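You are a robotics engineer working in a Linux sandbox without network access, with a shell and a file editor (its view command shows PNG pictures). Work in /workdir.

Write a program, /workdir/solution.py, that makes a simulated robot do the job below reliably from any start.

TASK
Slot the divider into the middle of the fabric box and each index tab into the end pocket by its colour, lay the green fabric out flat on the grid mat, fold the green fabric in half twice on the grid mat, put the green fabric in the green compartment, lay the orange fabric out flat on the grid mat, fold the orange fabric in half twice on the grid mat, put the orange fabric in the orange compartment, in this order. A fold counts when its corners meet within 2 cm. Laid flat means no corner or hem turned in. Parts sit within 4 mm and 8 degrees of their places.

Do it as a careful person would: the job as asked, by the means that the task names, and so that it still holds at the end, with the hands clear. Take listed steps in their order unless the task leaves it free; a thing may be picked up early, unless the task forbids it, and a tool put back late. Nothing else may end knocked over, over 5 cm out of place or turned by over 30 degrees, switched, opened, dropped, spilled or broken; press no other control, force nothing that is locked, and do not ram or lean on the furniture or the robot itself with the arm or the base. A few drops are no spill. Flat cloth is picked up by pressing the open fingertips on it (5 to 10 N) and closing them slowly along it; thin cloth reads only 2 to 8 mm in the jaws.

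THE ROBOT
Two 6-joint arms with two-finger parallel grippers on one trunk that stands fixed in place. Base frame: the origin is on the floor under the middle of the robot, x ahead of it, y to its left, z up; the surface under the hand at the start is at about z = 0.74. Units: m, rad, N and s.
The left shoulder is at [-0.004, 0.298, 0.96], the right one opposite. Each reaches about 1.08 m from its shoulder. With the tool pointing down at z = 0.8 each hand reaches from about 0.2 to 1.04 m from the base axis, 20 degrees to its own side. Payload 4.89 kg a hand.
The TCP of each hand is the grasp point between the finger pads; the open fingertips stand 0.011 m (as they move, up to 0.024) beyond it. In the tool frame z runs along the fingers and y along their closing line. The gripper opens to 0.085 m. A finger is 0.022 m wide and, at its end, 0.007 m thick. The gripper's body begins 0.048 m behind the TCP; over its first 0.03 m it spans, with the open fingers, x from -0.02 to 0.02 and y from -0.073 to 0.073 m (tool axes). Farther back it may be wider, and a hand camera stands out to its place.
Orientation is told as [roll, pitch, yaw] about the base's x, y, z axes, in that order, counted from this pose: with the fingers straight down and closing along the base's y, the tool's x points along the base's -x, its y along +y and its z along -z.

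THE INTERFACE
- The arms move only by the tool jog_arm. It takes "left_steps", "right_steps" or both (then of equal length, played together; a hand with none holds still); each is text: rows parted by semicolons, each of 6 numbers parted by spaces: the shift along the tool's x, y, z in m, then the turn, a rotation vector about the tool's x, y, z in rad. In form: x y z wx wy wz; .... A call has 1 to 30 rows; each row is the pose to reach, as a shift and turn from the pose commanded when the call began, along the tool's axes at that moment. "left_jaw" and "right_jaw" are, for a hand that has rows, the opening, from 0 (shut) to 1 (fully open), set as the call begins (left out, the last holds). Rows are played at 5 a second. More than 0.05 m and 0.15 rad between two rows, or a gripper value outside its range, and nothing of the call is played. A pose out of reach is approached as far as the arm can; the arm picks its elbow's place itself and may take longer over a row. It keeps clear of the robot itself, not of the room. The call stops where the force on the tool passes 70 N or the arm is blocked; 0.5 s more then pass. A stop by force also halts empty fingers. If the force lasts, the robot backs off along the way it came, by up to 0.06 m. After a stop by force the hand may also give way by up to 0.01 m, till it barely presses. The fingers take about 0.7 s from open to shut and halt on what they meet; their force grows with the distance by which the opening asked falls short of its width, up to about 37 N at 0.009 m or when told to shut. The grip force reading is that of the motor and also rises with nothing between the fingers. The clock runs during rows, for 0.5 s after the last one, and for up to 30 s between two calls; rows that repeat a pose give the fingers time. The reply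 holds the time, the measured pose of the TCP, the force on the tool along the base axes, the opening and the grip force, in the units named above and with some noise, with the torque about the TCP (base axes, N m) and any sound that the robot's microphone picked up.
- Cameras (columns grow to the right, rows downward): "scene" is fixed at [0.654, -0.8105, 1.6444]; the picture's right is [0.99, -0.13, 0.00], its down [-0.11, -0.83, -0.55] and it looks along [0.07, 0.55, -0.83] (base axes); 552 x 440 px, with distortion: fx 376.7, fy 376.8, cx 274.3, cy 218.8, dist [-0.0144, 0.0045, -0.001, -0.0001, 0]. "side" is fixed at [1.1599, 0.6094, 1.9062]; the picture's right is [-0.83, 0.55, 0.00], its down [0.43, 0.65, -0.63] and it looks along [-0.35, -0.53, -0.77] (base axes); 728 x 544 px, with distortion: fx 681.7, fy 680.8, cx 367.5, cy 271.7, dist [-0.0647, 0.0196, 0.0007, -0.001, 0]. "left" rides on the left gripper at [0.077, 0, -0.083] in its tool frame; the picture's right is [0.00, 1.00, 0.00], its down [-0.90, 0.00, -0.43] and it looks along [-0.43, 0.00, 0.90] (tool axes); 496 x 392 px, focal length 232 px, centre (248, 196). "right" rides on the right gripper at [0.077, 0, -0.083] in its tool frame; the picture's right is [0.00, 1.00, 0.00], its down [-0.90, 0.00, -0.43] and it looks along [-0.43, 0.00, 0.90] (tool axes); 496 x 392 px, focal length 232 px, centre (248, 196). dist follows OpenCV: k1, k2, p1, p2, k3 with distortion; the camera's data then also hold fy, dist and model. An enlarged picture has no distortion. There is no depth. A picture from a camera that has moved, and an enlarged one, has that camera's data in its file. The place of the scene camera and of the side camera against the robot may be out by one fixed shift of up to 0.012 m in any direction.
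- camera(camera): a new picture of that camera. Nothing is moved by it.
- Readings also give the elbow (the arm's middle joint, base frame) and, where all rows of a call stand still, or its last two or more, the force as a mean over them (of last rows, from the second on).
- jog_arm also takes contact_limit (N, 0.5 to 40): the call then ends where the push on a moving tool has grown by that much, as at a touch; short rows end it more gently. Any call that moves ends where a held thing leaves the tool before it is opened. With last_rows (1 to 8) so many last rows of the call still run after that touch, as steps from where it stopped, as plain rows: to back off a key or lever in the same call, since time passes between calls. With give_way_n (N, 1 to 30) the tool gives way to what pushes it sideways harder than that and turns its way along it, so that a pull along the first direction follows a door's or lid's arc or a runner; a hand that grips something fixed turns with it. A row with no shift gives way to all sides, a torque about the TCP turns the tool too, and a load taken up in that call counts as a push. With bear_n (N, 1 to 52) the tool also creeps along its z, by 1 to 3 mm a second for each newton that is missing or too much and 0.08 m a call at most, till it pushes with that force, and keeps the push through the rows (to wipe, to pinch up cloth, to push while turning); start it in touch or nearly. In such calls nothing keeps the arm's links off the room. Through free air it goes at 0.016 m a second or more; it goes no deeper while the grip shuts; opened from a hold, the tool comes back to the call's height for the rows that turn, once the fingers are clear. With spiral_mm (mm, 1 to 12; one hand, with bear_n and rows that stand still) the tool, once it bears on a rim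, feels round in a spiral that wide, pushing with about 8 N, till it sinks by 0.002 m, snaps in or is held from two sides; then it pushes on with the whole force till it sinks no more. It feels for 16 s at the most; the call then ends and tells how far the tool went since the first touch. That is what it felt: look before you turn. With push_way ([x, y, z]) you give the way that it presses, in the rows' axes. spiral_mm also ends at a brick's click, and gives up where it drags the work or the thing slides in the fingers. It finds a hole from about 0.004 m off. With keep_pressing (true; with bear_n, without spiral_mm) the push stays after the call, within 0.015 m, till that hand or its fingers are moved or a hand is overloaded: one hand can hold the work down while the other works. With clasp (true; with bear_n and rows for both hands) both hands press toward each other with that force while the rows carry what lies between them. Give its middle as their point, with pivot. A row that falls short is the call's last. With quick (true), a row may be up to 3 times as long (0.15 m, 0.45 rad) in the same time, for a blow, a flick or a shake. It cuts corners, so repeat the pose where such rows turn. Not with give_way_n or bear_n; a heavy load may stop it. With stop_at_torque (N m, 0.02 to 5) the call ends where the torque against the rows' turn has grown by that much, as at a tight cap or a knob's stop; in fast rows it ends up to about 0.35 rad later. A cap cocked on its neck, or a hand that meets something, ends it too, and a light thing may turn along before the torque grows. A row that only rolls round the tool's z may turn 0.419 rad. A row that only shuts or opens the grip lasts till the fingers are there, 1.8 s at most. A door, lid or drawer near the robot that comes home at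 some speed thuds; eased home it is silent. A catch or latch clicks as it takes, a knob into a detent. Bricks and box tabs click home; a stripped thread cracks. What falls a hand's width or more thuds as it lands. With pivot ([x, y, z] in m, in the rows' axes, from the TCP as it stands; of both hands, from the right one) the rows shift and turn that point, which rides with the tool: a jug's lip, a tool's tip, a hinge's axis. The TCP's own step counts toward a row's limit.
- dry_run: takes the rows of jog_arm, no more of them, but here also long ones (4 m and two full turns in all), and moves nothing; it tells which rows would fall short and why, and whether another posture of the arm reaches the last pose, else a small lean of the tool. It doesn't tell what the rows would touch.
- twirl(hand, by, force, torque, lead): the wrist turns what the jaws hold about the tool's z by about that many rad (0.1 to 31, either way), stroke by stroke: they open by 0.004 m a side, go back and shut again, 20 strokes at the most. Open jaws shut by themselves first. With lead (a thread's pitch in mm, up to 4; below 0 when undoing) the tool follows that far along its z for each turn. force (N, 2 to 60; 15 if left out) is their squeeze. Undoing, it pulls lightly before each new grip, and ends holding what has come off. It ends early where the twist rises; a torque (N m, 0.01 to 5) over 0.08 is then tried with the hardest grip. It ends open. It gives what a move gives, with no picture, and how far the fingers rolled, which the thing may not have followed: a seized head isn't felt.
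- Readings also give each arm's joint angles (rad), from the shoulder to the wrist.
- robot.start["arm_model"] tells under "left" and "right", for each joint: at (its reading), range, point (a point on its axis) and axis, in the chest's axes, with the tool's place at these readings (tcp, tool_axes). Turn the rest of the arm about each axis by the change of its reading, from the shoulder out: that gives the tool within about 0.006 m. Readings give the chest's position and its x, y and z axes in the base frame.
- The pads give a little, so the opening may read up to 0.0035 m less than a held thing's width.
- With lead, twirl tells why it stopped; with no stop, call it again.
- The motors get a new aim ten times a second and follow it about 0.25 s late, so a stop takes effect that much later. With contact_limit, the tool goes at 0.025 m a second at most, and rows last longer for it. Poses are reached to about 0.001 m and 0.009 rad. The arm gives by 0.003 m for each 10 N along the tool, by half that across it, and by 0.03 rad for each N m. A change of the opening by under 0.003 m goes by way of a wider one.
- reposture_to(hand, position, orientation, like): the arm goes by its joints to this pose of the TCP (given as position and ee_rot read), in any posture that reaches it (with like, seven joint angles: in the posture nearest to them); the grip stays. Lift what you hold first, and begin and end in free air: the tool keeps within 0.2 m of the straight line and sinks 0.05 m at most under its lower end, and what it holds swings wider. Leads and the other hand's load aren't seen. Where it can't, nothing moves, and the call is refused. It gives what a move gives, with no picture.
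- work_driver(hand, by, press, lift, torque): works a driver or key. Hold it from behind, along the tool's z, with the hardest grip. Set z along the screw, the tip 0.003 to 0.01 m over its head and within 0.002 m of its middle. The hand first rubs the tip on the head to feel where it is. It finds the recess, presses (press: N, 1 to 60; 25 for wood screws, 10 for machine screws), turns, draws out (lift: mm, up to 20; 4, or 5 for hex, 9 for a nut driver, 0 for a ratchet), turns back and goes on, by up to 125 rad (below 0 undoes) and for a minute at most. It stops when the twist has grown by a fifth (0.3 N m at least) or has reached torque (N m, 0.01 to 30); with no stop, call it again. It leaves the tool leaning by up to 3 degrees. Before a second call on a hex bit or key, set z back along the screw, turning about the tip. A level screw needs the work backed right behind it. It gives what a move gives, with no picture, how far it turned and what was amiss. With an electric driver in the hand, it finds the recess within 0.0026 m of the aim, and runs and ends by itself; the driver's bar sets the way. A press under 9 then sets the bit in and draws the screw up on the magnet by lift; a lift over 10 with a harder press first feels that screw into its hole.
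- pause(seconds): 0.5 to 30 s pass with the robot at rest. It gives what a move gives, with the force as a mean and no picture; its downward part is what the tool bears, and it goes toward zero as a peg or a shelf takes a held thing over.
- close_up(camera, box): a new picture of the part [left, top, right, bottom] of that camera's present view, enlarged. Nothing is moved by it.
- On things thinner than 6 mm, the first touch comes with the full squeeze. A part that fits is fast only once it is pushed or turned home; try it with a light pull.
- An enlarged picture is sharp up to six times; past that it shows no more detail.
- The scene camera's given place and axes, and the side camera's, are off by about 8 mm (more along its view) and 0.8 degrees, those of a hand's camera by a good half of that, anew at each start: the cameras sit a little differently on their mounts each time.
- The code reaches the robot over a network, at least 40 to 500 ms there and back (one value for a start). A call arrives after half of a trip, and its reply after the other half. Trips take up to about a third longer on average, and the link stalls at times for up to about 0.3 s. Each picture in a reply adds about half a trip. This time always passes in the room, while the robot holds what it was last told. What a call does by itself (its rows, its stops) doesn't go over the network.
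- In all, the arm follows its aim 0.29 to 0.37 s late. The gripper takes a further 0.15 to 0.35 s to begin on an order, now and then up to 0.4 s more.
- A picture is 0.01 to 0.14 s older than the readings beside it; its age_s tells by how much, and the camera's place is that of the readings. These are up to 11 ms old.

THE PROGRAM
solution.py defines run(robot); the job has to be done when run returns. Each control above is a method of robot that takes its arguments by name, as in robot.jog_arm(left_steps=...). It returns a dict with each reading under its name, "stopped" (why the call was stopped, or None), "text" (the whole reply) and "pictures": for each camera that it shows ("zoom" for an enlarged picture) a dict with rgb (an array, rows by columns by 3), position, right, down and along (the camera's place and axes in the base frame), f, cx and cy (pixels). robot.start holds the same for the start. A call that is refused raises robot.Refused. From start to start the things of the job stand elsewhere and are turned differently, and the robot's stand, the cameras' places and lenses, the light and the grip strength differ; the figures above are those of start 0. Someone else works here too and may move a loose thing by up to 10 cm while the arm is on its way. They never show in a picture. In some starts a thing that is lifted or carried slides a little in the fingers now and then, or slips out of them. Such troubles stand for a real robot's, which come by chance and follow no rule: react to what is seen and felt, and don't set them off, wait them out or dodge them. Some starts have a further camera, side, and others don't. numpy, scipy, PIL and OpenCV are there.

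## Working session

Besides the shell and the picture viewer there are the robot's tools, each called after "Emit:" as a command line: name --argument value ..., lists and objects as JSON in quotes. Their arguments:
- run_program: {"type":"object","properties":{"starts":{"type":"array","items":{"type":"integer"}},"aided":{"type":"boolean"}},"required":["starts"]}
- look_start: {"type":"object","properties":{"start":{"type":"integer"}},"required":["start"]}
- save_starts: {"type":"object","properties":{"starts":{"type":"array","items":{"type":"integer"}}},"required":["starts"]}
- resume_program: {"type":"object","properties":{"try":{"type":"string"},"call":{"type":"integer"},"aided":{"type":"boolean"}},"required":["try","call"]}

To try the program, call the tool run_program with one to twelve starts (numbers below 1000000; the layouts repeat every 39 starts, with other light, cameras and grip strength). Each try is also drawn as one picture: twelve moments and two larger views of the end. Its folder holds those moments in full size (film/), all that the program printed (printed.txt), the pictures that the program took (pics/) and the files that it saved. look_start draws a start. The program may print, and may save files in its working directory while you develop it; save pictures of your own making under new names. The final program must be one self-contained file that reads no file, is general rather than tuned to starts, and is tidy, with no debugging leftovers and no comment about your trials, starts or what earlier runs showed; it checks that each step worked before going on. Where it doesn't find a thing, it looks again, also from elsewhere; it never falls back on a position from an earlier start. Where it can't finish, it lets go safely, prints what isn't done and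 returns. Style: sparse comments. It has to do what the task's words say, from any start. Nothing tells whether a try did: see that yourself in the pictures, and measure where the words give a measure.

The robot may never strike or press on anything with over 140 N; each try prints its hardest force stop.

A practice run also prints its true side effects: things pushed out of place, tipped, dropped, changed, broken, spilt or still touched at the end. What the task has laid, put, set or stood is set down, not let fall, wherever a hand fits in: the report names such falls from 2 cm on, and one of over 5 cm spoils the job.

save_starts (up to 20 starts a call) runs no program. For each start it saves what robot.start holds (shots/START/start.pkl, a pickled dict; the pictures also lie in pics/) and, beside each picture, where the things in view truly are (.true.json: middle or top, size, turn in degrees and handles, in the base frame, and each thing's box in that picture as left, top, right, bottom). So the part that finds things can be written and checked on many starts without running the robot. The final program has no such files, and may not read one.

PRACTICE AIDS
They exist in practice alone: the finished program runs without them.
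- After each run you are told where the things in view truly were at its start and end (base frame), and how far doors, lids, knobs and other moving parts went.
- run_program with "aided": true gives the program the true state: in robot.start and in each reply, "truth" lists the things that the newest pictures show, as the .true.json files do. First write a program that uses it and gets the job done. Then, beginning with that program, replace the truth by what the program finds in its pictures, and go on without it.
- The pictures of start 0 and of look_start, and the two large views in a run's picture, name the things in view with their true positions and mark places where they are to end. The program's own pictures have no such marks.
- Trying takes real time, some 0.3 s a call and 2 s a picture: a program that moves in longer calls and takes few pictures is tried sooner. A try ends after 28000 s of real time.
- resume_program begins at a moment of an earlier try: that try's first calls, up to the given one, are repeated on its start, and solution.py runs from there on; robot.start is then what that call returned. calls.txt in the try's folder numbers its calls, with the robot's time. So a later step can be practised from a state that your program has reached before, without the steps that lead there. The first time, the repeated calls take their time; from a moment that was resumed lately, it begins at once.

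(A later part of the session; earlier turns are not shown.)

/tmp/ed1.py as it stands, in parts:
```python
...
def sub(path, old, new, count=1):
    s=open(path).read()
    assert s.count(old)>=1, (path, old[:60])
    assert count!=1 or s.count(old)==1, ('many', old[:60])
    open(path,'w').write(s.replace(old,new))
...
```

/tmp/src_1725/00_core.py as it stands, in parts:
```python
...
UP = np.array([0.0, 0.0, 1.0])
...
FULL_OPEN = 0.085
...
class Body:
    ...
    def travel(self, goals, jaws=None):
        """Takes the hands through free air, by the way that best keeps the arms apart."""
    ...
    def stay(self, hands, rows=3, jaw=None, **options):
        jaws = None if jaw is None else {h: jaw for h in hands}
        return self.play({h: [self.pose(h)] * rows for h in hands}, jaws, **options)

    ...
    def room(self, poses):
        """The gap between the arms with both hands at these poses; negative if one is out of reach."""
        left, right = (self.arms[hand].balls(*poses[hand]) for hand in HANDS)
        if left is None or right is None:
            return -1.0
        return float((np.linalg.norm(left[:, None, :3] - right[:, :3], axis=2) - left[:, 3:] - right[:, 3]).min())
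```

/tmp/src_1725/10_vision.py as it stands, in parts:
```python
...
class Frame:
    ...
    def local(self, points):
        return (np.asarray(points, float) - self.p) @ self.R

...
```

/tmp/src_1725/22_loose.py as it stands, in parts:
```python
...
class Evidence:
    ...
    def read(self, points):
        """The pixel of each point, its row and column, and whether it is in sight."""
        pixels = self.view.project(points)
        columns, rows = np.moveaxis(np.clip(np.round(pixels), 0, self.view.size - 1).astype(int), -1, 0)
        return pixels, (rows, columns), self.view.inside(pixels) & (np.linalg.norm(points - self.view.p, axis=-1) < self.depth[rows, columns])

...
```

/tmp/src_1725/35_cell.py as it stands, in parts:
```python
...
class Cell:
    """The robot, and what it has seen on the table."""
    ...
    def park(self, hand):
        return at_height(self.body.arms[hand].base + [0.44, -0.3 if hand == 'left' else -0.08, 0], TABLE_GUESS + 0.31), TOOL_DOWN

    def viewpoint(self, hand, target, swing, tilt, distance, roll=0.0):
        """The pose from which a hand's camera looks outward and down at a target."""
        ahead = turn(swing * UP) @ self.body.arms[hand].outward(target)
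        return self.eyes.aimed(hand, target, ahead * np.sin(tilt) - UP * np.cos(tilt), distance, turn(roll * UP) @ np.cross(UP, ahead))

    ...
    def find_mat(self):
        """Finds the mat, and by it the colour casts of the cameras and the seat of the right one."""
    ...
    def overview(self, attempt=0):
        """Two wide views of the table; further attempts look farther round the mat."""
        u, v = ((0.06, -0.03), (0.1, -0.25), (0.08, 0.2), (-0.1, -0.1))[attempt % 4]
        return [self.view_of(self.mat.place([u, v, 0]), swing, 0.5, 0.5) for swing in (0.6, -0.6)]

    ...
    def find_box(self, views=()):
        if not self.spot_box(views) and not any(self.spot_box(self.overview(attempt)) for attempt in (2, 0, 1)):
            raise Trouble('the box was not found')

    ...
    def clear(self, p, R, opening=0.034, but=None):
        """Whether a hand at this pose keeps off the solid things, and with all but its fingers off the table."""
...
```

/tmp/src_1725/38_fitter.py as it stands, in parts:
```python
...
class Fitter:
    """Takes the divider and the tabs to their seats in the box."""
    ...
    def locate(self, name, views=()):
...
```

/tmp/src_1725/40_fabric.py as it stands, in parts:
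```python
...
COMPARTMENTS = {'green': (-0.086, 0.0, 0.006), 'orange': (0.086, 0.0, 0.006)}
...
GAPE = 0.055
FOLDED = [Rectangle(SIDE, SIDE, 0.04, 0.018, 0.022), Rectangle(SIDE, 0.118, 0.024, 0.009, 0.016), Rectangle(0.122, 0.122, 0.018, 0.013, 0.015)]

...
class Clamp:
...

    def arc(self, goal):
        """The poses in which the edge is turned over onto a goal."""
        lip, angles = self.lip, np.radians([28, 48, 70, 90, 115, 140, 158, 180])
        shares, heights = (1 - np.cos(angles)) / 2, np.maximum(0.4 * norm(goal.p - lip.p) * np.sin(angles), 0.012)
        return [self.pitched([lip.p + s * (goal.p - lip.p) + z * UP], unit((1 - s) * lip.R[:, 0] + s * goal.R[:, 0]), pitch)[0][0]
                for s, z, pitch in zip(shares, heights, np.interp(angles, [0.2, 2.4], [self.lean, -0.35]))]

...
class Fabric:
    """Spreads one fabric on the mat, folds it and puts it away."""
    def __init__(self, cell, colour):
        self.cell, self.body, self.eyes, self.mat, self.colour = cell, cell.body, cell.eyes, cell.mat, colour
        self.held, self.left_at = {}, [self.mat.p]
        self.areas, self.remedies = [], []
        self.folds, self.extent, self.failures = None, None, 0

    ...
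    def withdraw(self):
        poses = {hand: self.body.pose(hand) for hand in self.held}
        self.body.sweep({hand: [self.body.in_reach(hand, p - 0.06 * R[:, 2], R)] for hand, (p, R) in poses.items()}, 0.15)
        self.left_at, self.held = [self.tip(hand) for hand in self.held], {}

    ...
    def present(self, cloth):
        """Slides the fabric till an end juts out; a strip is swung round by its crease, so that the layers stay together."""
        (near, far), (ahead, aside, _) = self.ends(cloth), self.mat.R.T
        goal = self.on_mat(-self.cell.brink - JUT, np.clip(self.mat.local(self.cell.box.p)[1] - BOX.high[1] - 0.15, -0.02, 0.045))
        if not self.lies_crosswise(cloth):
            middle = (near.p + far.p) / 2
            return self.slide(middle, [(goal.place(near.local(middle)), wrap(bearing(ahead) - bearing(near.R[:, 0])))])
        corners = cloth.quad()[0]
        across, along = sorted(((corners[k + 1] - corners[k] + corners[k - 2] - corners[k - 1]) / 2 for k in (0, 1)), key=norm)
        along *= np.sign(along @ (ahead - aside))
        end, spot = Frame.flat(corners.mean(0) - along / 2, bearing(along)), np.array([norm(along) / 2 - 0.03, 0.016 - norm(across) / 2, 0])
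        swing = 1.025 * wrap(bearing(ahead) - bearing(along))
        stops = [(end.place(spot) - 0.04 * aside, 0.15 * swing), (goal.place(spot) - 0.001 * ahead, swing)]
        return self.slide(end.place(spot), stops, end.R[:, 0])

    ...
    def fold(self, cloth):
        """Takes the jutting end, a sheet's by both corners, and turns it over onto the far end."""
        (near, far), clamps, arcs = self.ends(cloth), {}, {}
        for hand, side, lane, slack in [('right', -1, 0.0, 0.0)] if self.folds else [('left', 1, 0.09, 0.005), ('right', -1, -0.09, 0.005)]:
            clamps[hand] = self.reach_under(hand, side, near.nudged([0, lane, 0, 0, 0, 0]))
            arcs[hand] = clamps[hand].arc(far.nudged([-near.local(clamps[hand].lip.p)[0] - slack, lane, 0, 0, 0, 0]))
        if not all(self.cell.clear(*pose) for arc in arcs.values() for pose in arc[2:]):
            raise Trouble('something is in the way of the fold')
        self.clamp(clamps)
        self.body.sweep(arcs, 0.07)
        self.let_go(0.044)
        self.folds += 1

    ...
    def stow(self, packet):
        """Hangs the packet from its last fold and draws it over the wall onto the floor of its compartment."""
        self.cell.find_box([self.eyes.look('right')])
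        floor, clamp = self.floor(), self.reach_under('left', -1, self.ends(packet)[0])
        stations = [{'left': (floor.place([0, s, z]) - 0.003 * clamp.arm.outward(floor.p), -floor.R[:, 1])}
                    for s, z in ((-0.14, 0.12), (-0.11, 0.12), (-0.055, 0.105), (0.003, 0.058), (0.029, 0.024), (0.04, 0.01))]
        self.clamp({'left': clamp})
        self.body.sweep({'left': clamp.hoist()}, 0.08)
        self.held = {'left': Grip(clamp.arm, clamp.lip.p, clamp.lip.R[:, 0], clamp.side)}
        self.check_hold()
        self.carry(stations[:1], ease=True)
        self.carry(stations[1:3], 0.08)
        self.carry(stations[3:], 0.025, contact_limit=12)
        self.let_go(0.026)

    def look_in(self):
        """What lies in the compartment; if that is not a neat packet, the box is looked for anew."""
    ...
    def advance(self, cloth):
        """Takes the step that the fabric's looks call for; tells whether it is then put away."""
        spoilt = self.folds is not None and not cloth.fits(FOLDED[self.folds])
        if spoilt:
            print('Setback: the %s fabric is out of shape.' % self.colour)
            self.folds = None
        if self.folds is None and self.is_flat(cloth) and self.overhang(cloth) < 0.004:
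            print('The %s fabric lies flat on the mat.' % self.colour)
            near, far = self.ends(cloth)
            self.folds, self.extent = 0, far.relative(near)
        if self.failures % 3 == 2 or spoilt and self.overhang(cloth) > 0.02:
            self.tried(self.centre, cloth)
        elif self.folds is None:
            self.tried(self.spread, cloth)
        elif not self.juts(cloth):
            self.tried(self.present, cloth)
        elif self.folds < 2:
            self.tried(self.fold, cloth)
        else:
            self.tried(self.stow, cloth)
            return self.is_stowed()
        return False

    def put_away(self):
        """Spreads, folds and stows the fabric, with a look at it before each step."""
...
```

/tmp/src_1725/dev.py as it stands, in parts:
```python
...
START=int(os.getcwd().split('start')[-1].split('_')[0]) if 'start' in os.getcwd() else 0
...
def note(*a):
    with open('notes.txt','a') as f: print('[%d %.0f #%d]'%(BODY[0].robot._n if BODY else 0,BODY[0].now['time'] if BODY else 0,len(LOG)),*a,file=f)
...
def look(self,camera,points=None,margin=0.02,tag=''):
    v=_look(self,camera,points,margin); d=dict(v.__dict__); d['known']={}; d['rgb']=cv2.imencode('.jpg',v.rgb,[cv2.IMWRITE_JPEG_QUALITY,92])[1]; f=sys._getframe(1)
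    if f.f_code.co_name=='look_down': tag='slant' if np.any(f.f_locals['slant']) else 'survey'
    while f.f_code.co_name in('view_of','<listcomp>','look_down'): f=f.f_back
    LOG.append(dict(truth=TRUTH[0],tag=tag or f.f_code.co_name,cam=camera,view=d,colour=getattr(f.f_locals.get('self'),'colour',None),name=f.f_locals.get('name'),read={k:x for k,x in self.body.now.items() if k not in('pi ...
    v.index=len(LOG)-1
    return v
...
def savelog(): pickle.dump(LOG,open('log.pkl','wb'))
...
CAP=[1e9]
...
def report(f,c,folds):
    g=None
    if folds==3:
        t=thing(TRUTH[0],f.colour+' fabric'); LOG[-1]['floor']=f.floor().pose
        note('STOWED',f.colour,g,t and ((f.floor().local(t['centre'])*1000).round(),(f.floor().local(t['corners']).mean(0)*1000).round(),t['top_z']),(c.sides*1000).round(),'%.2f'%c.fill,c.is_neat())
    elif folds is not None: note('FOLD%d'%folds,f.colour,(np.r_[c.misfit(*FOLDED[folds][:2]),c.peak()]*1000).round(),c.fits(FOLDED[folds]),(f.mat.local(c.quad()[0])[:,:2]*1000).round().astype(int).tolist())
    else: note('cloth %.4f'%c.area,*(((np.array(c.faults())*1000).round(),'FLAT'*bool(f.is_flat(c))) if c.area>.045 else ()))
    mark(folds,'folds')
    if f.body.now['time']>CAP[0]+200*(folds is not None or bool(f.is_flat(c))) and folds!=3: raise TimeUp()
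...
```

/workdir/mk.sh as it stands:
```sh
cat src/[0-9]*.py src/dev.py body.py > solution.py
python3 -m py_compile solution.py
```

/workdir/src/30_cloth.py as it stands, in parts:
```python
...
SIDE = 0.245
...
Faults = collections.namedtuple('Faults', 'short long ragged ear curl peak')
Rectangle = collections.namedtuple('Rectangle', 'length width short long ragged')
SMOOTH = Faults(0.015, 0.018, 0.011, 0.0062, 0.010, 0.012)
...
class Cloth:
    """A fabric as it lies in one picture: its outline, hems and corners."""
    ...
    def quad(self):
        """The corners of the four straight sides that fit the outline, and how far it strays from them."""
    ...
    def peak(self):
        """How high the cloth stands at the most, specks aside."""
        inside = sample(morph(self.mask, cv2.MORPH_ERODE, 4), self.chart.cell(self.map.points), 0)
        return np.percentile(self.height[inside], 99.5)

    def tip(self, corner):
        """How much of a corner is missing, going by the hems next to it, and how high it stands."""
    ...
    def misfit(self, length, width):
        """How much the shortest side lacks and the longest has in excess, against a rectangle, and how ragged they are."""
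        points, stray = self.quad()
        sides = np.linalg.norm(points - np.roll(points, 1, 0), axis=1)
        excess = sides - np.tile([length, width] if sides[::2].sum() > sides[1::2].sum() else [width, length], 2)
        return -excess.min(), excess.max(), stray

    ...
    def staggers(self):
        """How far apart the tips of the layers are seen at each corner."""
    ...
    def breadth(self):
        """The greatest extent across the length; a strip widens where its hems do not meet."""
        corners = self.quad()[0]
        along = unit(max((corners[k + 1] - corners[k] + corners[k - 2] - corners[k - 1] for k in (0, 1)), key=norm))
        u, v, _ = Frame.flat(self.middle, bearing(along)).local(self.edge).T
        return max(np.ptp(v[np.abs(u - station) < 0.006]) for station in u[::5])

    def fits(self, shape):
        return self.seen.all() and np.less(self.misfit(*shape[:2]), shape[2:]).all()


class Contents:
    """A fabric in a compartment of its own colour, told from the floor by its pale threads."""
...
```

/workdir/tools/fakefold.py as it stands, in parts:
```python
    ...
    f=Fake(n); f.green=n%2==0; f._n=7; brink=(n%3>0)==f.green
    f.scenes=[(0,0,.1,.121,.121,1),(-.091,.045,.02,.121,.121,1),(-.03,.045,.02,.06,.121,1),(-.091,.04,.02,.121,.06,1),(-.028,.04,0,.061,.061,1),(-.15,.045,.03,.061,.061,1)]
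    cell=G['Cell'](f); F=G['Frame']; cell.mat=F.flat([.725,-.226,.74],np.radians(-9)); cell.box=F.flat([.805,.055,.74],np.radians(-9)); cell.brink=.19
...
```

View /workdir/view/a.png

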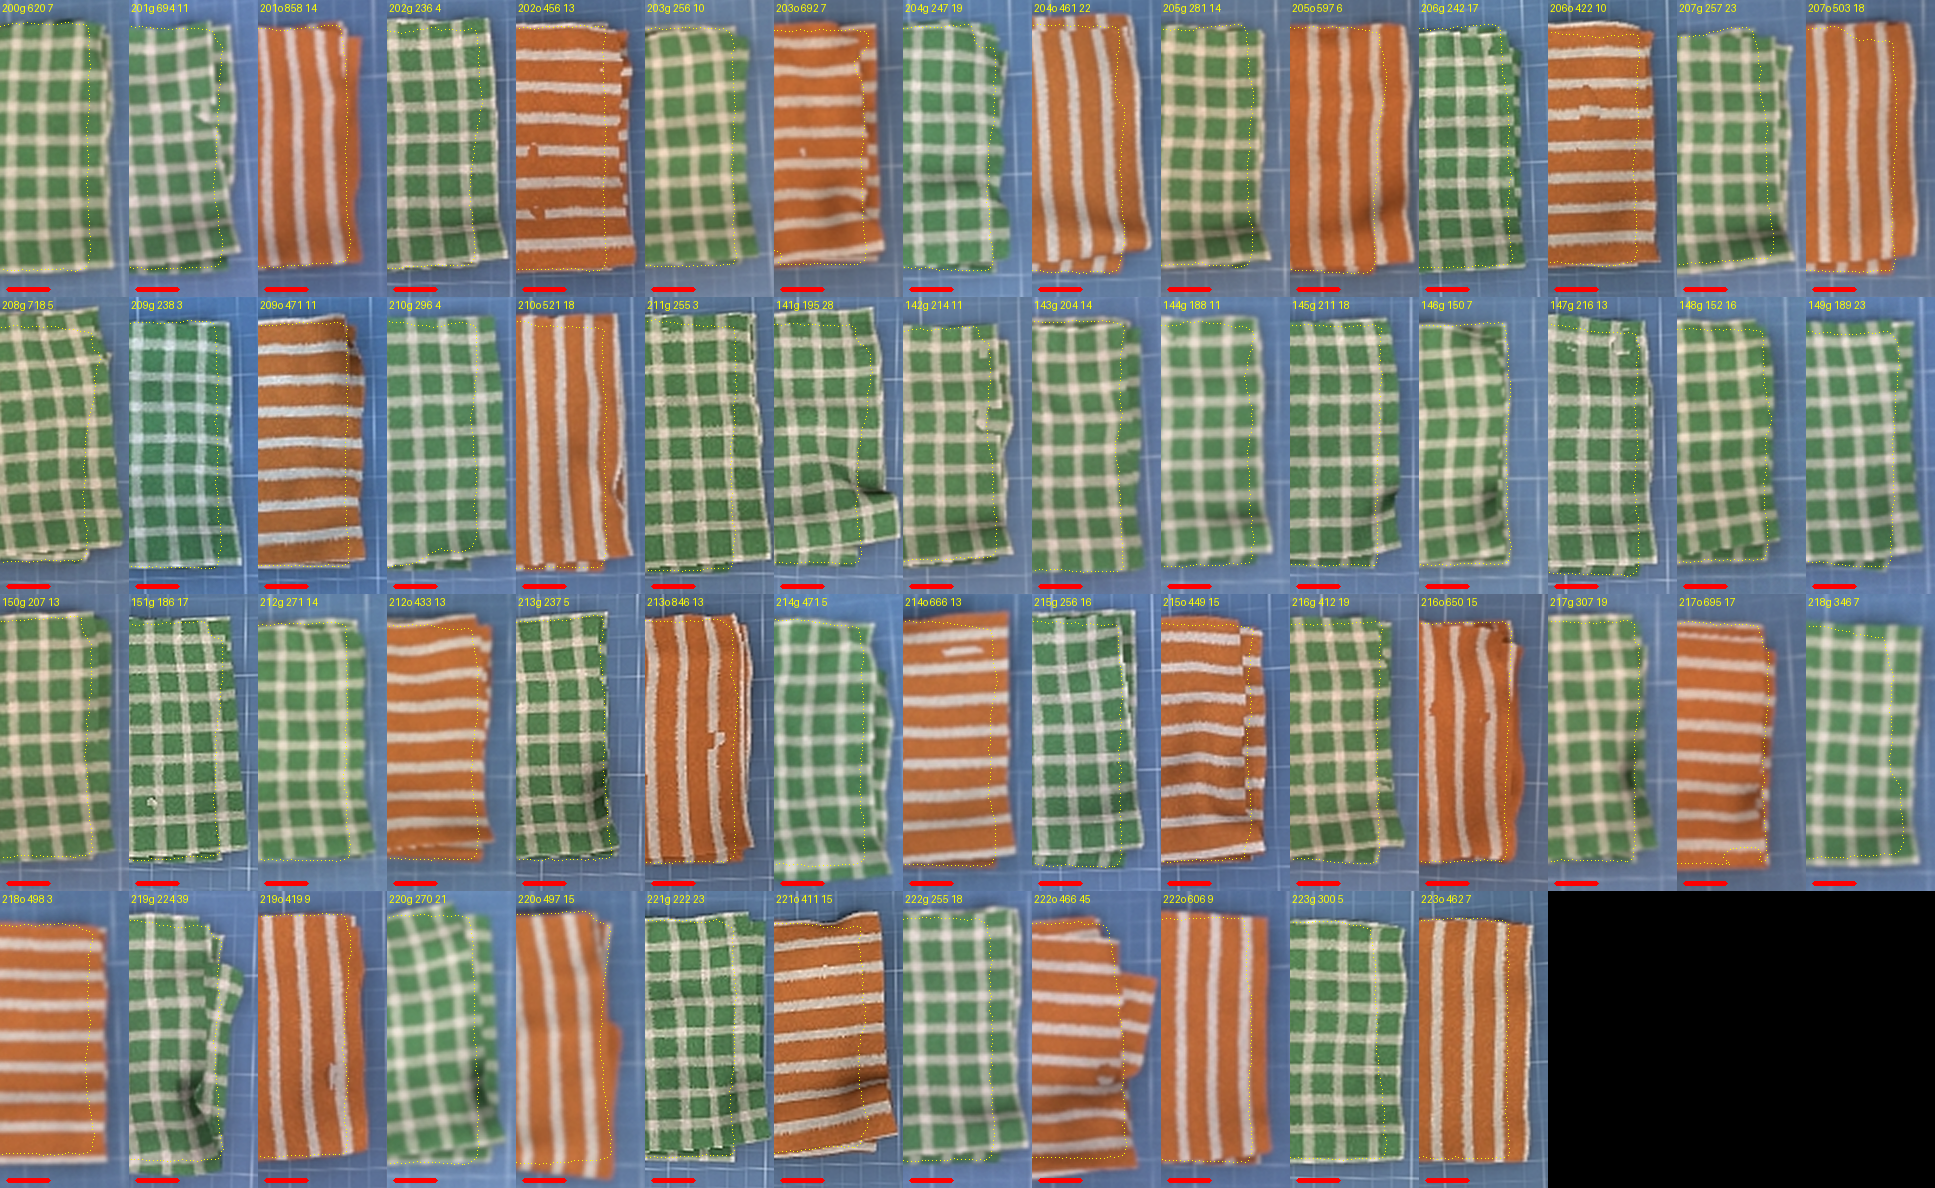

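```bash
cd /workdir && python - <<'EOF'
exec(open('/tmp/ed1.py').read())
sub('src/30_cloth.py',"'length width short long ragged')","'length width short long ragged stagger breadth')")
sub('src/30_cloth.py','''    def fits(self, shape):
        return self.seen.all() and np.less(self.misfit(*shape[:2]), shape[2:]).all()
''','''    def fits(self, shape, leeway=0.0):
        measures = np.r_[self.misfit(*shape[:2]), max(self.staggers()), self.breadth()]
        return self.seen.all() and (measures - leeway < shape[2:]).all()
''')
f='src/40_fabric.py'
sub(f,"FOLDED = [Rectangle(SIDE, SIDE, 0.04, 0.018, 0.022), Rectangle(SIDE, 0.118, 0.024, 0.009, 0.016), Rectangle(0.122, 0.122, 0.018, 0.013, 0.015)]",
'''FOLDED = [Rectangle(SIDE, SIDE, 0.04, 0.018, 0.022, 0.08, 0.28),
          Rectangle(SIDE, 0.118, 0.024, 0.01, 0.016, 0.02, 0.128),
          Rectangle(0.122, 0.122, 0.018, 0.012, 0.015, 0.021, 0.133)]
Hold = collections.namedtuple('Hold', 'hand side lane slack height yaw')
HOLDS = [[Hold('left', 1, 0.104, 0.003, 0.009, 0.0), Hold('right', -1, -0.104, 0.004, 0.01, 0.0)],
         [Hold('right', -1, 0.0, 0.008, 0.012, -0.03)]]''')
sub(f,'''    def arc(self, goal):
        """The poses in which the edge is turned over onto a goal."""''','''    def arc(self, goal, height):
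        """The poses in which the edge is turned over, to end at a height over a goal."""''')
sub(f,"* np.sin(angles), 0.012)","* np.sin(angles), height)")
sub(f,"for hand, side, lane, slack in [('right', -1, 0.0, 0.0)] if self.folds else [('left', 1, 0.09, 0.005), ('right', -1, -0.09, 0.005)]:","for hand, side, lane, slack, height, yaw in HOLDS[self.folds]:")
sub(f,"- slack, lane, 0, 0, 0, 0]))","- slack, lane, 0, 0, 0, yaw]), height)")
sub(f,"((-0.14, 0.12), (-0.11, 0.12), (-0.055, 0.105), (0.003, 0.058), (0.029, 0.024), (0.04, 0.01))","((-0.14, 0.12), (-0.11, 0.12), (-0.055, 0.1), (-0.02, 0.05), (0.0, 0.022), (0.015, 0.013), (0.04, 0.01))")
sub(f,"self.folds, self.extent, self.failures = None, None, 0","self.folds, self.extent, self.failures, self.refolds = None, None, 0, 0")
sub(f,"not cloth.fits(FOLDED[self.folds])","not cloth.fits(FOLDED[self.folds], 0.001 * min(self.refolds, 2))")
sub(f,'''out of shape.' % self.colour)
            self.folds = None
''','''out of shape.' % self.colour)
            self.folds, self.refolds = None, self.refolds + 1
''')
sub(f,"- 0.15, -0.02, 0.045))","- 0.155, -0.02, 0.04))")
sub('src/dev.py',"np.r_[c.misfit(*FOLDED[folds][:2]),c.peak()]","np.r_[c.misfit(*FOLDED[folds][:2]),max(c.staggers()),c.breadth(),c.peak()]")
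sub('src/dev.py',",c.fits(FOLDED[folds]),(f.mat.local(c.quad()[0])[:,:2]*1000).round().astype(int).tolist())",",c.fits(FOLDED[folds]))")
EOF
cat > body.py <<'EOF'

def snap(self,tag):
    for h in list(self.held):
        if self.folds==0 or h=='right': self.eyes.look(h,[self.tip(h)],.035,tag=tag+h[0]+str(self.folds))
_clamp=Fabric.clamp
def clamp(self,clamps):
    _clamp(self,clamps); snap(self,'clamp')
Fabric.clamp=clamp
def let_go(self,opening=0.03):
    if opening==0.044: snap(self,'end')
    self.body.stay(self.held,4,opening)
    if opening==0.044: snap(self,'open')
    self.withdraw()
Fabric.let_go=let_go
_present=Fabric.present
def present(self,cloth):
    if self.folds==2 and self.mat.local(cloth.middle)[0]>-.08:
        p=max(cloth.quad()[0],key=lambda p:p@(self.mat.R[:,0]+self.mat.R[:,1]))
        for swing,tilt in ((-.8,1.0),(-.6,.9),(-.3,.9)):
            poses={'left':self.cell.viewpoint('left',p,swing,tilt,.3),'right':self.cell.park('right')}
            if self.body.room(poses)>.03 and self.cell.clear(*poses['left'],.085):
                self.body.travel(poses,{'left':FULL_OPEN}); self.eyes.look('left',[p],.04,tag='oblique'); break
    return _present(self,cloth)
Fabric.present=present
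def chain(robot):
    CAP[0]=400
    if START%2: COMPARTMENTS['orange']=COMPARTMENTS['green']
    Fabric.is_stowed=lambda s:(report(s,s.look_in(),3),True)[1]
    Contents.is_neat=lambda s:True
    _fits=Cloth.fits
    Cloth.fits=lambda s,shape,leeway=None:_fits(s,shape,0.0 if leeway is None else 0.015)
    cell=Cell(robot); cell.find_mat(); f=Fitter(cell)
    views=cell.overview(); cell.find_box(views); f.locate('brown',views)
    Fabric(cell,'orange').put_away()
    note('ALL DONE')
def run(robot):
    try: chain(robot)
    except TimeUp: note('TIME UP')
    except Exception: note(traceback.format_exc())
    savelog()
EOF
sh mk.sh && sed -i 's/(-.091,.045,.02,.121,.121,1),(-.03,.045,.02/(-.091,.04,.02,.121,.121,1),(-.03,.04,.02/' tools/fakefold.py && python tools/fakefold.py 1 2 2>&1 | tail -40
```

```text
The orange fabric lies flat on the mat.
[17 9 #5] cloth 0.0581 [ 6. -5.  1.  1.  1.  2.] FLAT
[28 24 #8] FOLD0 orange [  6.  -4.   3.   3. 242.   3.] True
[32 35 #8] clamped True None 2.0/1.20 2.0/0.96
[47 50 #17] FOLD1 orange [  5.   1.   1.   2. 120.   4.] True
[58 69 #20] FOLD1 orange [  5.   1.   3.   3. 120.   3.] True
[62 79 #20] clamped True None 2.0/1.20
[74 94 #26] FOLD2 orange [  2.  -1.   2.   4. 121.   4.] True
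[87 115 #30] FOLD2 orange [  4.  -1.   3.   3. 122.   2.] True
[92 125 #31] clamped True None 2.0/1.20
[100 149 #32] STOWED orange None None [0. 0.] 1.00 True

The green fabric lies flat on the mat.
[17 9 #5] cloth 0.0581 [ 6. -5.  1.  2.  2.  2.] FLAT
[28 24 #8] FOLD0 green [  6.  -4.   3.   4. 241.   3.] True
[32 35 #8] clamped True None 2.0/1.20 2.0/0.96
[47 50 #17] FOLD1 green [  5.   1.   1.   2. 120.   4.] True
[58 69 #20] FOLD1 green [  6.   1.   4.   4. 120.   4.] True
[62 79 #20] clamped True None 2.0/1.20
[74 94 #26] FOLD2 green [  2.  -0.   1.   2. 122.   4.] True
[87 115 #30] FOLD2 green [  3.  -1.   3.   6. 122.   3.] True
[92 125 #31] clamped True None 2.0/1.20
[100 148 #32] STOWED green None None [0. 0.] 1.00 True
```

Emit:
run_program --starts '[203,204,206,207,209,210,213,214,216,219,220,222]'

```text
start 203: the program ran to its end; ended at 420 s after 207 calls; force stops 0; side effects: none; picture: runs/034_start203/film.png
truly, at the start (base frame, m): divider middle [0.99, -0.238, 0.779], turned -91.0 degrees; green index tab middle [0.946, -0.287, 0.774], turned -91.0 degrees; orange index tab middle [0.947, -0.187, 0.774], turned -91.0 degrees; green fabric middle [0.621, -0.487, 0.755]; grid mat top [0.725, -0.226, 0.74], turned -99.0 degrees; green compartment top [0.719, 0.069, 0.746], turned -99.0 degrees; orange fabric middle [0.807, -0.548, 0.756]; orange compartment top [0.891, 0.042, 0.746], turned -99.0 degrees; fabric box middle [0.805, 0.055, 0.765], turned -99.0 degrees; doll bodice middle [0.655, 0.319, 0.758], turned -119.0 degrees
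truly, at the end (base frame, m): divider middle [0.99, -0.238, 0.779], turned -91.0 degrees; green index tab middle [0.946, -0.287, 0.774], turned -91.0 degrees; orange index tab middle [0.947, -0.187, 0.774], turned -91.0 degrees; green fabric middle [0.62, -0.487, 0.755]; grid mat top [0.725, -0.226, 0.74], turned -99.0 degrees; green compartment top [0.719, 0.069, 0.746], turned -99.0 degrees; orange fabric middle [0.749, -0.241, 0.745]; orange compartment top [0.891, 0.042, 0.746], turned -99.0 degrees; hat bobble middle [0.576, 0.332, 0.749], turned -99.0 degrees; doll bodice middle [0.655, 0.319, 0.758], turned -119.0 degrees; doll hat middle [0.743, 0.3, 0.748], turned -99.0 degrees; fabric box middle [0.805, 0.055, 0.765], turned -99.0 degrees; doll shoe middle [0.596, 0.419, 0.747], turned -129.0 degrees; striped doll stocking middle [0.677, 0.397, 0.758], turned -99.0 degrees; divider block middle [0.968, -0.238, 0.75], turned -91.0 degrees
Setback: the pinch missed the orange fabric.
Setback: the pinch missed the orange fabric.
Setback: the pinch missed the orange fabric.

start 204: the program ran to its end; ended at 335 s after 172 calls; force stops 0; side effects: none; picture: runs/034_start204/film.png
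truly, at the start (base frame, m): divider middle [0.961, -0.227, 0.779], turned -111.0 degrees; green index tab middle [0.902, -0.258, 0.774], turned -111.0 degrees; orange index tab middle [0.938, -0.165, 0.774], turned -111.0 degrees; green fabric middle [0.621, -0.487, 0.755]; grid mat top [0.725, -0.226, 0.74], turned -99.0 degrees; green compartment top [0.719, 0.069, 0.746], turned -99.0 degrees; orange fabric middle [0.807, -0.548, 0.756]; orange compartment top [0.891, 0.042, 0.746], turned -99.0 degrees; fabric box middle [0.805, 0.055, 0.765], turned -99.0 degrees; doll bodice middle [0.655, 0.319, 0.758], turned -119.0 degrees; hat bobble middle [0.576, 0.332, 0.749], turned -99.0 degrees; doll hat middle [0.743, 0.3, 0.748], turned -99.0 degrees
truly, at the end (base frame, m): divider middle [0.961, -0.227, 0.779], turned -111.0 degrees; green index tab middle [0.902, -0.258, 0.774], turned -111.0 degrees; orange index tab middle [0.938, -0.165, 0.774], turned -111.0 degrees; green fabric middle [0.619, -0.487, 0.755]; grid mat top [0.725, -0.226, 0.74], turned -99.0 degrees; green compartment top [0.719, 0.069, 0.746], turned -99.0 degrees; orange fabric middle [0.898, 0.044, 0.75]; orange compartment top [0.891, 0.042, 0.746], turned -99.0 degrees; fabric box middle [0.805, 0.055, 0.765], turned -99.0 degrees; divider block middle [0.941, -0.219, 0.75], turned -111.0 degrees; hat bobble middle [0.576, 0.332, 0.749], turned -99.0 degrees; doll bodice middle [0.655, 0.319, 0.758], turned -119.0 degrees; doll hat middle [0.743, 0.3, 0.748], turned -99.0 degrees; doll shoe middle [0.596, 0.419, 0.747], turned -129.0 degrees; striped doll stocking middle [0.677, 0.397, 0.758], turned -99.0 degrees
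The orange fabric lies flat on the mat.

start 206: the program ran to its end; ended at 432 s after 203 calls; force stops 0; side effects: none; picture: runs/034_start206/film.png
truly, at the start (base frame, m): divider middle [0.984, -0.234, 0.779], turned -124.0 degrees; green index tab middle [0.92, -0.252, 0.774], turned -124.0 degrees; orange index tab middle [0.976, -0.168, 0.774], turned -124.0 degrees; green fabric middle [0.62, -0.487, 0.755]; grid mat top [0.725, -0.226, 0.74], turned -99.0 degrees; green compartment top [0.719, 0.069, 0.746], turned -99.0 degrees; orange fabric middle [0.807, -0.548, 0.756]; orange compartment top [0.891, 0.042, 0.746], turned -99.0 degrees; fabric box middle [0.805, 0.055, 0.765], turned -99.0 degrees; doll bodice middle [0.655, 0.319, 0.758], turned -119.0 degrees; doll hat middle [0.743, 0.3, 0.748], turned -99.0 degrees; hat bobble middle [0.576, 0.332, 0.749], turned -99.0 degrees; striped doll stocking middle [0.677, 0.397, 0.758], turned -99.0 degrees; doll flounce middle [0.761, 0.383, 0.747], turned -99.0 degrees
truly, at the end (base frame, m): divider middle [0.984, -0.234, 0.779], turned -124.0 degrees; green index tab middle [0.92, -0.252, 0.774], turned -124.0 degrees; orange index tab middle [0.976, -0.168, 0.774], turned -124.0 degrees; green fabric middle [0.618, -0.487, 0.754]; grid mat top [0.725, -0.226, 0.74], turned -99.0 degrees; green compartment top [0.719, 0.069, 0.746], turned -99.0 degrees; orange fabric middle [0.722, -0.229, 0.743]; orange compartment top [0.891, 0.042, 0.746], turned -99.0 degrees; hat bobble middle [0.576, 0.332, 0.749], turned -99.0 degrees; doll bodice middle [0.655, 0.319, 0.758], turned -119.0 degrees; fabric box middle [0.805, 0.056, 0.765], turned -99.0 degrees;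 doll hat middle [0.743, 0.3, 0.748], turned -99.0 degrees; doll shoe middle [0.596, 0.419, 0.747], turned -129.0 degrees; striped doll stocking middle [0.677, 0.397, 0.758], turned -99.0 degrees; divider block middle [0.966, -0.222, 0.75], turned -124.0 degrees

start 207: the program ran to its end; ended at 511 s after 266 calls; force stops 0; side effects: none; picture: runs/034_start207/film.png
truly, at the start (base frame, m): divider middle [0.947, -0.257, 0.779], turned -97.0 degrees; green index tab middle [0.898, -0.302, 0.774], turned -97.0 degrees; orange index tab middle [0.909, -0.202, 0.774], turned -97.0 degrees; green fabric middle [0.62, -0.487, 0.755]; grid mat top [0.725, -0.226, 0.74], turned -99.0 degrees; green compartment top [0.719, 0.069, 0.746], turned -99.0 degrees; orange fabric middle [0.807, -0.548, 0.756]; orange compartment top [0.891, 0.042, 0.746], turned -99.0 degrees; fabric box middle [0.805, 0.055, 0.765], turned -99.0 degrees; doll bodice middle [0.655, 0.319, 0.758], turned -119.0 degrees; hat bobble middle [0.576, 0.332, 0.749], turned -99.0 degrees
truly, at the end (base frame, m): divider middle [0.947, -0.257, 0.779], turned -97.0 degrees; green index tab middle [0.898, -0.302, 0.774], turned -97.0 degrees; orange index tab middle [0.909, -0.202, 0.774], turned -97.0 degrees; green fabric middle [0.62, -0.487, 0.755]; grid mat top [0.725, -0.226, 0.74], turned -99.0 degrees; green compartment top [0.719, 0.069, 0.746], turned -99.0 degrees; orange fabric middle [0.717, 0.072, 0.749]; orange compartment top [0.891, 0.042, 0.746], turned -99.0 degrees; fabric box middle [0.805, 0.055, 0.765], turned -99.0 degrees; doll hat middle [0.743, 0.3, 0.748], turned -99.0 degrees; doll bodice middle [0.655, 0.319, 0.758], turned -119.0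 degrees; hat bobble middle [0.576, 0.332, 0.749], turned -99.0 degrees; doll flounce middle [0.761, 0.383, 0.747], turned -99.0 degrees; striped doll stocking middle [0.677, 0.397, 0.758], turned -99.0 degrees; doll shoe middle [0.596, 0.419, 0.747], turned -129.0 degrees
Setback: the pinch missed the orange fabric.
The orange fabric lies flat on the mat.

start 209: the program ran to its end; ended at 378 s after 193 calls; force stops 0; side effects: none; picture: runs/034_start209/film.png
truly, at the start (base frame, m): divider middle [0.988, -0.241, 0.779], turned -114.0 degrees; green index tab middle [0.927, -0.268, 0.774], turned -114.0 degrees; orange index tab middle [0.968, -0.177, 0.774], turned -114.0 degrees; green fabric middle [0.621, -0.487, 0.755]; grid mat top [0.725, -0.226, 0.74], turned -99.0 degrees; green compartment top [0.719, 0.069, 0.746], turned -99.0 degrees; orange fabric middle [0.807, -0.548, 0.756]; orange compartment top [0.891, 0.042, 0.746], turned -99.0 degrees; fabric box middle [0.805, 0.055, 0.765], turned -99.0 degrees; doll bodice middle [0.655, 0.319, 0.758], turned -119.0 degrees; hat bobble middle [0.576, 0.332, 0.749], turned -99.0 degrees
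truly, at the end (base frame, m): divider middle [0.988, -0.241, 0.779], turned -114.0 degrees; green index tab middle [0.927, -0.268, 0.774], turned -114.0 degrees; orange index tab middle [0.968, -0.177, 0.774], turned -114.0 degrees; green fabric middle [0.621, -0.487, 0.755]; grid mat top [0.725, -0.226, 0.74], turned -99.0 degrees; green compartment top [0.719, 0.069, 0.746], turned -99.0 degrees; orange fabric middle [0.704, 0.058, 0.752]; orange compartment top [0.891, 0.042, 0.746], turned -99.0 degrees; fabric box middle [0.805, 0.055, 0.765], turned -99.0 degrees; doll hat middle [0.743, 0.3, 0.748], turned -99.0 degrees; doll bodice middle [0.655, 0.319, 0.758], turned -119.0 degrees; hat bobble middle [0.576, 0.332, 0.749], turned -99.0 degrees; doll flounce middle [0.761, 0.383, 0.747], turned -99.0 degrees; striped doll stocking middle [0.677, 0.397, 0.758], turned -99.0 degrees; doll shoe middle [0.596, 0.419, 0.747], turned -129.0 degrees
Setback: the pinch missed the orange fabric.
Setback: the pinch missed the orange fabric.
The orange fabric lies flat on the mat.

start 210: the program ran to its end; ended at 572 s after 306 calls; force stops 0; side effects: none; picture: runs/034_start210/film.png
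truly, at the start (base frame, m): divider middle [0.97, -0.215, 0.779], turned -113.0 degrees; green index tab middle [0.91, -0.244, 0.774], turned -113.0 degrees; orange index tab middle [0.949, -0.152, 0.774], turned -113.0 degrees; green fabric middle [0.621, -0.487, 0.755]; grid mat top [0.725, -0.226, 0.74], turned -99.0 degrees; green compartment top [0.719, 0.069, 0.746], turned -99.0 degrees; orange fabric middle [0.807, -0.548, 0.756]; orange compartment top [0.891, 0.042, 0.746], turned -99.0 degrees; doll head middle [0.611, 0.524, 0.756], turned -69.0 degrees; doll shoe middle [0.596, 0.419, 0.747], turned -129.0 degrees; hat bobble middle [0.576, 0.332, 0.749], turned -99.0 degrees; doll shoe middle [0.629, 0.628, 0.747], turned -74.0 degrees; striped doll stocking middle [0.677, 0.397, 0.758], turned -99.0 degrees; doll bodice middle [0.655, 0.319, 0.758], turned -119.0 degrees; doll plinth middle [0.734, 0.504, 0.783], turned -99.0 degrees; striped doll stocking middle [0.713, 0.624, 0.758], turned -99.0 degrees
truly, at the end (base frame, m): divider middle [0.97, -0.215, 0.779], turned -113.0 degrees; green index tab middle [0.91, -0.244, 0.774], turned -113.0 degrees; orange index tab middle [0.949, -0.152, 0.774], turned -113.0 degrees; green fabric middle [0.605, -0.524, 0.754]; grid mat top [0.725, -0.226, 0.74], turned -99.0 degrees; green compartment top [0.719, 0.069, 0.746], turned -99.0 degrees; orange fabric middle [0.888, 0.045, 0.75]; orange compartment top [0.891, 0.042, 0.746], turned -99.0 degrees; fabric box middle [0.805, 0.055, 0.765], turned -99.0 degrees; divider block middle [0.95, -0.206, 0.75], turned -113.0 degrees; hat bobble middle [0.576, 0.332, 0.749], turned -99.0 degrees; doll bodice middle [0.655, 0.319, 0.758], turned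 -119.0 degrees; doll hat middle [0.743, 0.3, 0.748], turned -99.0 degrees; doll shoe middle [0.596, 0.419, 0.747], turned -129.0 degrees; striped doll stocking middle [0.677, 0.397, 0.758], turned -99.0 degrees
The orange fabric lies flat on the mat.

start 213: the program ran to its end; ended at 642 s after 332 calls; force stops 0; side effects: none; picture: runs/034_start213/film.png
truly, at the start (base frame, m): divider middle [0.983, -0.21, 0.779], turned -108.0 degrees; green index tab middle [0.926, -0.244, 0.774], turned -108.0 degrees; orange index tab middle [0.957, -0.149, 0.774], turned -108.0 degrees; green fabric middle [0.62, -0.487, 0.755]; grid mat top [0.725, -0.226, 0.74], turned -99.0 degrees; green compartment top [0.719, 0.069, 0.746], turned -99.0 degrees; orange fabric middle [0.807, -0.548, 0.756]; orange compartment top [0.891, 0.042, 0.746], turned -99.0 degrees; fabric box middle [0.805, 0.055, 0.765], turned -99.0 degrees; doll bodice middle [0.655, 0.319, 0.758], turned -119.0 degrees; doll hat middle [0.743, 0.3, 0.748], turned -99.0 degrees; hat bobble middle [0.576, 0.332, 0.749], turned -99.0 degrees; striped doll stocking middle [0.677, 0.397, 0.758], turned -99.0 degrees; doll flounce middle [0.761, 0.383, 0.747], turned -99.0 degrees; doll shoe middle [0.596, 0.419, 0.747], turned -129.0 degrees
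truly, at the end (base frame, m): divider middle [0.983, -0.21, 0.779], turned -108.0 degrees; green index tab middle [0.926, -0.244, 0.774], turned -108.0 degrees; orange index tab middle [0.957, -0.149, 0.774], turned -108.0 degrees; green fabric middle [0.62, -0.487, 0.755]; grid mat top [0.725, -0.226, 0.74], turned -99.0 degrees; green compartment top [0.72, 0.071, 0.746], turned -99.0 degrees; orange fabric middle [0.755, -0.217, 0.742]; orange compartment top [0.891, 0.043, 0.746], turned -99.0 degrees; hat bobble middle [0.576, 0.332, 0.749], turned -99.0 degrees; doll bodice middle [0.655, 0.319, 0.758], turned -119.0 degrees; divider block middle [0.962, -0.203, 0.75], turned -108.0 degrees; fabric box middle [0.805, 0.057, 0.765], turned -99.0 degrees; doll hat middle [0.743, 0.3, 0.748], turned -99.0 degrees; doll shoe middle [0.596, 0.419, 0.747], turned -129.0 degrees; striped doll stocking middle [0.677, 0.397, 0.758], turned -99.0 degrees
The orange fabric lies flat on the mat.
Setback: the fingers missed the edge of the orange fabric.
Setback: the fingers missed the edge of the orange fabric.
Setback: the fingers missed the edge of the orange fabric.
Setback: the fingers missed the edge of the orange fabric.
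Setback: the orange fabric is out of shape.

start 214: the program ran to its end; ended at 457 s after 234 calls; force stops 0; side effects: none; picture: runs/034_start214/film.png
truly, at the start (base frame, m): divider middle [0.997, -0.211, 0.779], turned -128.0 degrees; green index tab middle [0.932, -0.224, 0.774], turned -128.0 degrees; orange index tab middle [0.993, -0.145, 0.774], turned -128.0 degrees; green fabric middle [0.621, -0.487, 0.755]; grid mat top [0.725, -0.226, 0.74], turned -99.0 degrees; green compartment top [0.719, 0.069, 0.746], turned -99.0 degrees; orange fabric middle [0.807, -0.548, 0.756]; orange compartment top [0.891, 0.042, 0.746], turned -99.0 degrees; fabric box middle [0.805, 0.055, 0.765], turned -99.0 degrees; doll bodice middle [0.655, 0.319, 0.758], turned -119.0 degrees; hat bobble middle [0.576, 0.332, 0.749], turned -99.0 degrees
truly, at the end (base frame, m): divider middle [0.997, -0.211, 0.779], turned -128.0 degrees; green index tab middle [0.932, -0.224, 0.774], turned -128.0 degrees; orange index tab middle [0.993, -0.145, 0.774], turned -128.0 degrees; green fabric middle [0.62, -0.487, 0.755]; grid mat top [0.725, -0.226, 0.74], turned -99.0 degrees; green compartment top [0.719, 0.069, 0.746], turned -99.0 degrees; orange fabric middle [0.891, 0.044, 0.749]; orange compartment top [0.891, 0.042, 0.746], turned -99.0 degrees; fabric box middle [0.805, 0.055, 0.765], turned -99.0 degrees; divider block middle [0.98, -0.198, 0.75], turned -128.0 degrees; hat bobble middle [0.576, 0.332, 0.749], turned -99.0 degrees; doll bodice middle [0.655, 0.319, 0.758], turned -119.0 degrees; doll hat middle [0.743, 0.3, 0.748], turned -99.0 degrees; doll shoe middle [0.596, 0.419, 0.747], turned -129.0 degrees; striped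 doll stocking middle [0.677, 0.397, 0.758], turned -99.0 degrees
The orange fabric lies flat on the mat.

start 216: the program ran to its end; ended at 392 s after 182 calls; force stops 0; side effects: none; picture: runs/034_start216/film.png
truly, at the start (base frame, m): divider middle [0.956, -0.237, 0.779], turned -114.0 degrees; green index tab middle [0.896, -0.265, 0.774], turned -114.0 degrees; orange index tab middle [0.936, -0.174, 0.774], turned -114.0 degrees; green fabric middle [0.621, -0.487, 0.755]; grid mat top [0.725, -0.226, 0.74], turned -99.0 degrees; green compartment top [0.719, 0.069, 0.746], turned -99.0 degrees; orange fabric middle [0.807, -0.548, 0.756]; orange compartment top [0.891, 0.042, 0.746], turned -99.0 degrees; fabric box middle [0.805, 0.055, 0.765], turned -99.0 degrees; doll bodice middle [0.655, 0.319, 0.758], turned -119.0 degrees; hat bobble middle [0.576, 0.332, 0.749], turned -99.0 degrees; doll hat middle [0.743, 0.3, 0.748], turned -99.0 degrees
truly, at the end (base frame, m): divider middle [0.956, -0.237, 0.779], turned -114.0 degrees; green index tab middle [0.896, -0.265, 0.774], turned -114.0 degrees; orange index tab middle [0.936, -0.174, 0.774], turned -114.0 degrees; green fabric middle [0.621, -0.487, 0.755]; grid mat top [0.725, -0.226, 0.74], turned -99.0 degrees; green compartment top [0.719, 0.069, 0.746], turned -99.0 degrees; orange fabric middle [0.892, 0.042, 0.75]; orange compartment top [0.891, 0.042, 0.746], turned -99.0 degrees; fabric box middle [0.805, 0.055, 0.765], turned -99.0 degrees; divider block middle [0.936, -0.228, 0.75], turned -114.0 degrees; hat bobble middle [0.576, 0.332, 0.749], turned -99.0 degrees; doll bodice middle [0.655, 0.319, 0.758], turned -119.0 degrees; doll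 hat middle [0.743, 0.3, 0.748], turned -99.0 degrees; doll shoe middle [0.596, 0.419, 0.747], turned -129.0 degrees; striped doll stocking middle [0.677, 0.397, 0.758], turned -99.0 degrees
The orange fabric lies flat on the mat.

start 219: the program ran to its end; ended at 330 s after 172 calls; force stops 0; side effects: none; picture: runs/034_start219/film.png
truly, at the start (base frame, m): divider middle [0.976, -0.211, 0.779], turned -133.0 degrees; green index tab middle [0.91, -0.218, 0.774], turned -133.0 degrees; orange index tab middle [0.977, -0.144, 0.774], turned -133.0 degrees; green fabric middle [0.621, -0.487, 0.755]; grid mat top [0.725, -0.226, 0.74], turned -99.0 degrees; green compartment top [0.719, 0.069, 0.746], turned -99.0 degrees; orange fabric middle [0.807, -0.548, 0.756]; orange compartment top [0.891, 0.042, 0.746], turned -99.0 degrees; fabric box middle [0.805, 0.055, 0.765], turned -99.0 degrees; doll bodice middle [0.655, 0.319, 0.758], turned -119.0 degrees; hat bobble middle [0.576, 0.332, 0.749], turned -99.0 degrees; doll hat middle [0.743, 0.3, 0.748], turned -99.0 degrees
truly, at the end (base frame, m): divider middle [0.976, -0.211, 0.779], turned -133.0 degrees; green index tab middle [0.91, -0.218, 0.774], turned -133.0 degrees; orange index tab middle [0.977, -0.144, 0.774], turned -133.0 degrees; green fabric middle [0.619, -0.487, 0.755]; grid mat top [0.725, -0.226, 0.74], turned -99.0 degrees; green compartment top [0.719, 0.069, 0.746], turned -99.0 degrees; orange fabric middle [0.72, 0.07, 0.75]; orange compartment top [0.891, 0.042, 0.746], turned -99.0 degrees; fabric box middle [0.805, 0.055, 0.765], turned -99.0 degrees; doll hat middle [0.743, 0.3, 0.748], turned -99.0 degrees; doll bodice middle [0.655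, 0.319, 0.758], turned -119.0 degrees; hat bobble middle [0.576, 0.332, 0.749], turned -99.0 degrees; doll flounce middle [0.761, 0.383, 0.747], turned -99.0 degrees; striped doll stocking middle [0.677, 0.397, 0.758], turned -99.0 degrees; doll shoe middle [0.596, 0.419, 0.747], turned -129.0 degrees; divider block middle [0.96, -0.196, 0.75], turned -133.0 degrees
The orange fabric lies flat on the mat.

start 220: the program ran to its end; ended at 614 s after 303 calls; force stops 0; side effects: none; picture: runs/034_start220/film.png
truly, at the start (base frame, m): divider middle [1.001, -0.23, 0.779], turned -72.0 degrees; green index tab middle [0.975, -0.291, 0.774], turned -72.0 degrees; orange index tab middle [0.943, -0.196, 0.774], turned -72.0 degrees; green fabric middle [0.621, -0.487, 0.755]; grid mat top [0.725, -0.226, 0.74], turned -99.0 degrees; green compartment top [0.719, 0.069, 0.746], turned -99.0 degrees; orange fabric middle [0.807, -0.548, 0.756]; orange compartment top [0.891, 0.042, 0.746], turned -99.0 degrees; fabric box middle [0.805, 0.055, 0.765], turned -99.0 degrees; doll bodice middle [0.655, 0.319, 0.758], turned -119.0 degrees; hat bobble middle [0.576, 0.332, 0.749], turned -99.0 degrees; doll hat middle [0.743, 0.3, 0.748], turned -99.0 degrees
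truly, at the end (base frame, m): divider middle [1.001, -0.23, 0.779], turned -72.0 degrees; green index tab middle [0.975, -0.291, 0.774], turned -72.0 degrees; orange index tab middle [0.942, -0.196, 0.774], turned -72.0 degrees; green fabric middle [0.62, -0.487, 0.755]; grid mat top [0.725, -0.226, 0.74], turned -99.0 degrees; green compartment top [0.719, 0.069, 0.746], turned -99.0 degrees; orange fabric middle [0.703, -0.222, 0.742]; orange compartment top [0.891, 0.042, 0.746], turned -99.0 degrees; hat bobble middle [0.576, 0.332, 0.749], turned -99.0 degrees; doll bodice middle [0.655, 0.319, 0.758], turned -119.0 degrees; doll hat middle [0.743, 0.3, 0.748], turned -99.0 degrees; fabric box middle [0.805, 0.055, 0.765], turned -99.0 degrees; doll shoe middle [0.596, 0.419, 0.747], turned -129.0 degrees; striped doll stocking middle [0.677, 0.397, 0.758], turned -99.0 degrees
The orange fabric lies flat on the mat.
Setback: the fingers missed the edge of the orange fabric.
Setback: the fingers missed the edge of the orange fabric.
Setback: the fingers missed the edge of the orange fabric.
Setback: the fingers missed the edge of the orange fabric.
Setback: the fingers missed the edge of the orange fabric.
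Setback: the fingers missed the edge of the orange fabric.
Setback: the orange fabric is out of shape.

start 222: the program ran to its end; ended at 409 s after 193 calls; force stops 0; side effects: none; picture: runs/034_start222/film.png
truly, at the start (base frame, m): divider middle [0.978, -0.236, 0.779], turned -96.0 degrees; green index tab middle [0.929, -0.281, 0.774], turned -96.0 degrees; orange index tab middle [0.939, -0.182, 0.774], turned -96.0 degrees; green fabric middle [0.621, -0.487, 0.755]; grid mat top [0.725, -0.226, 0.74], turned -99.0 degrees; green compartment top [0.719, 0.069, 0.746], turned -99.0 degrees; orange fabric middle [0.807, -0.548, 0.756]; orange compartment top [0.891, 0.042, 0.746], turned -99.0 degrees; fabric box middle [0.805, 0.055, 0.765], turned -99.0 degrees; doll bodice middle [0.655, 0.319, 0.758], turned -119.0 degrees; hat bobble middle [0.576, 0.332, 0.749], turned -99.0 degrees
truly, at the end (base frame, m): divider middle [0.978, -0.236, 0.779], turned -96.0 degrees; green index tab middle [0.929, -0.281, 0.774], turned -96.0 degrees; orange index tab middle [0.939, -0.182, 0.774], turned -96.0 degrees; green fabric middle [0.62, -0.487, 0.755]; grid mat top [0.725, -0.226, 0.74], turned -99.0 degrees; green compartment top [0.719, 0.069, 0.746], turned -99.0 degrees; orange fabric middle [0.709, -0.204, 0.743]; orange compartment top [0.891, 0.042, 0.746], turned -99.0 degrees; hat bobble middle [0.576, 0.332, 0.749], turned -99.0 degrees; doll bodice middle [0.655, 0.319, 0.758], turned -119.0 degrees; fabric box middle [0.805, 0.055, 0.765], turned -99.0 degrees; doll hat middle [0.743, 0.3, 0.748], turned -99.0 degrees; doll shoe middle [0.596, 0.419, 0.747], turned -129.0 degrees; divider block middle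 [0.956, -0.234, 0.75], turned -96.0 degrees; striped doll stocking middle [0.677, 0.397, 0.758], turned -99.0 degrees
```

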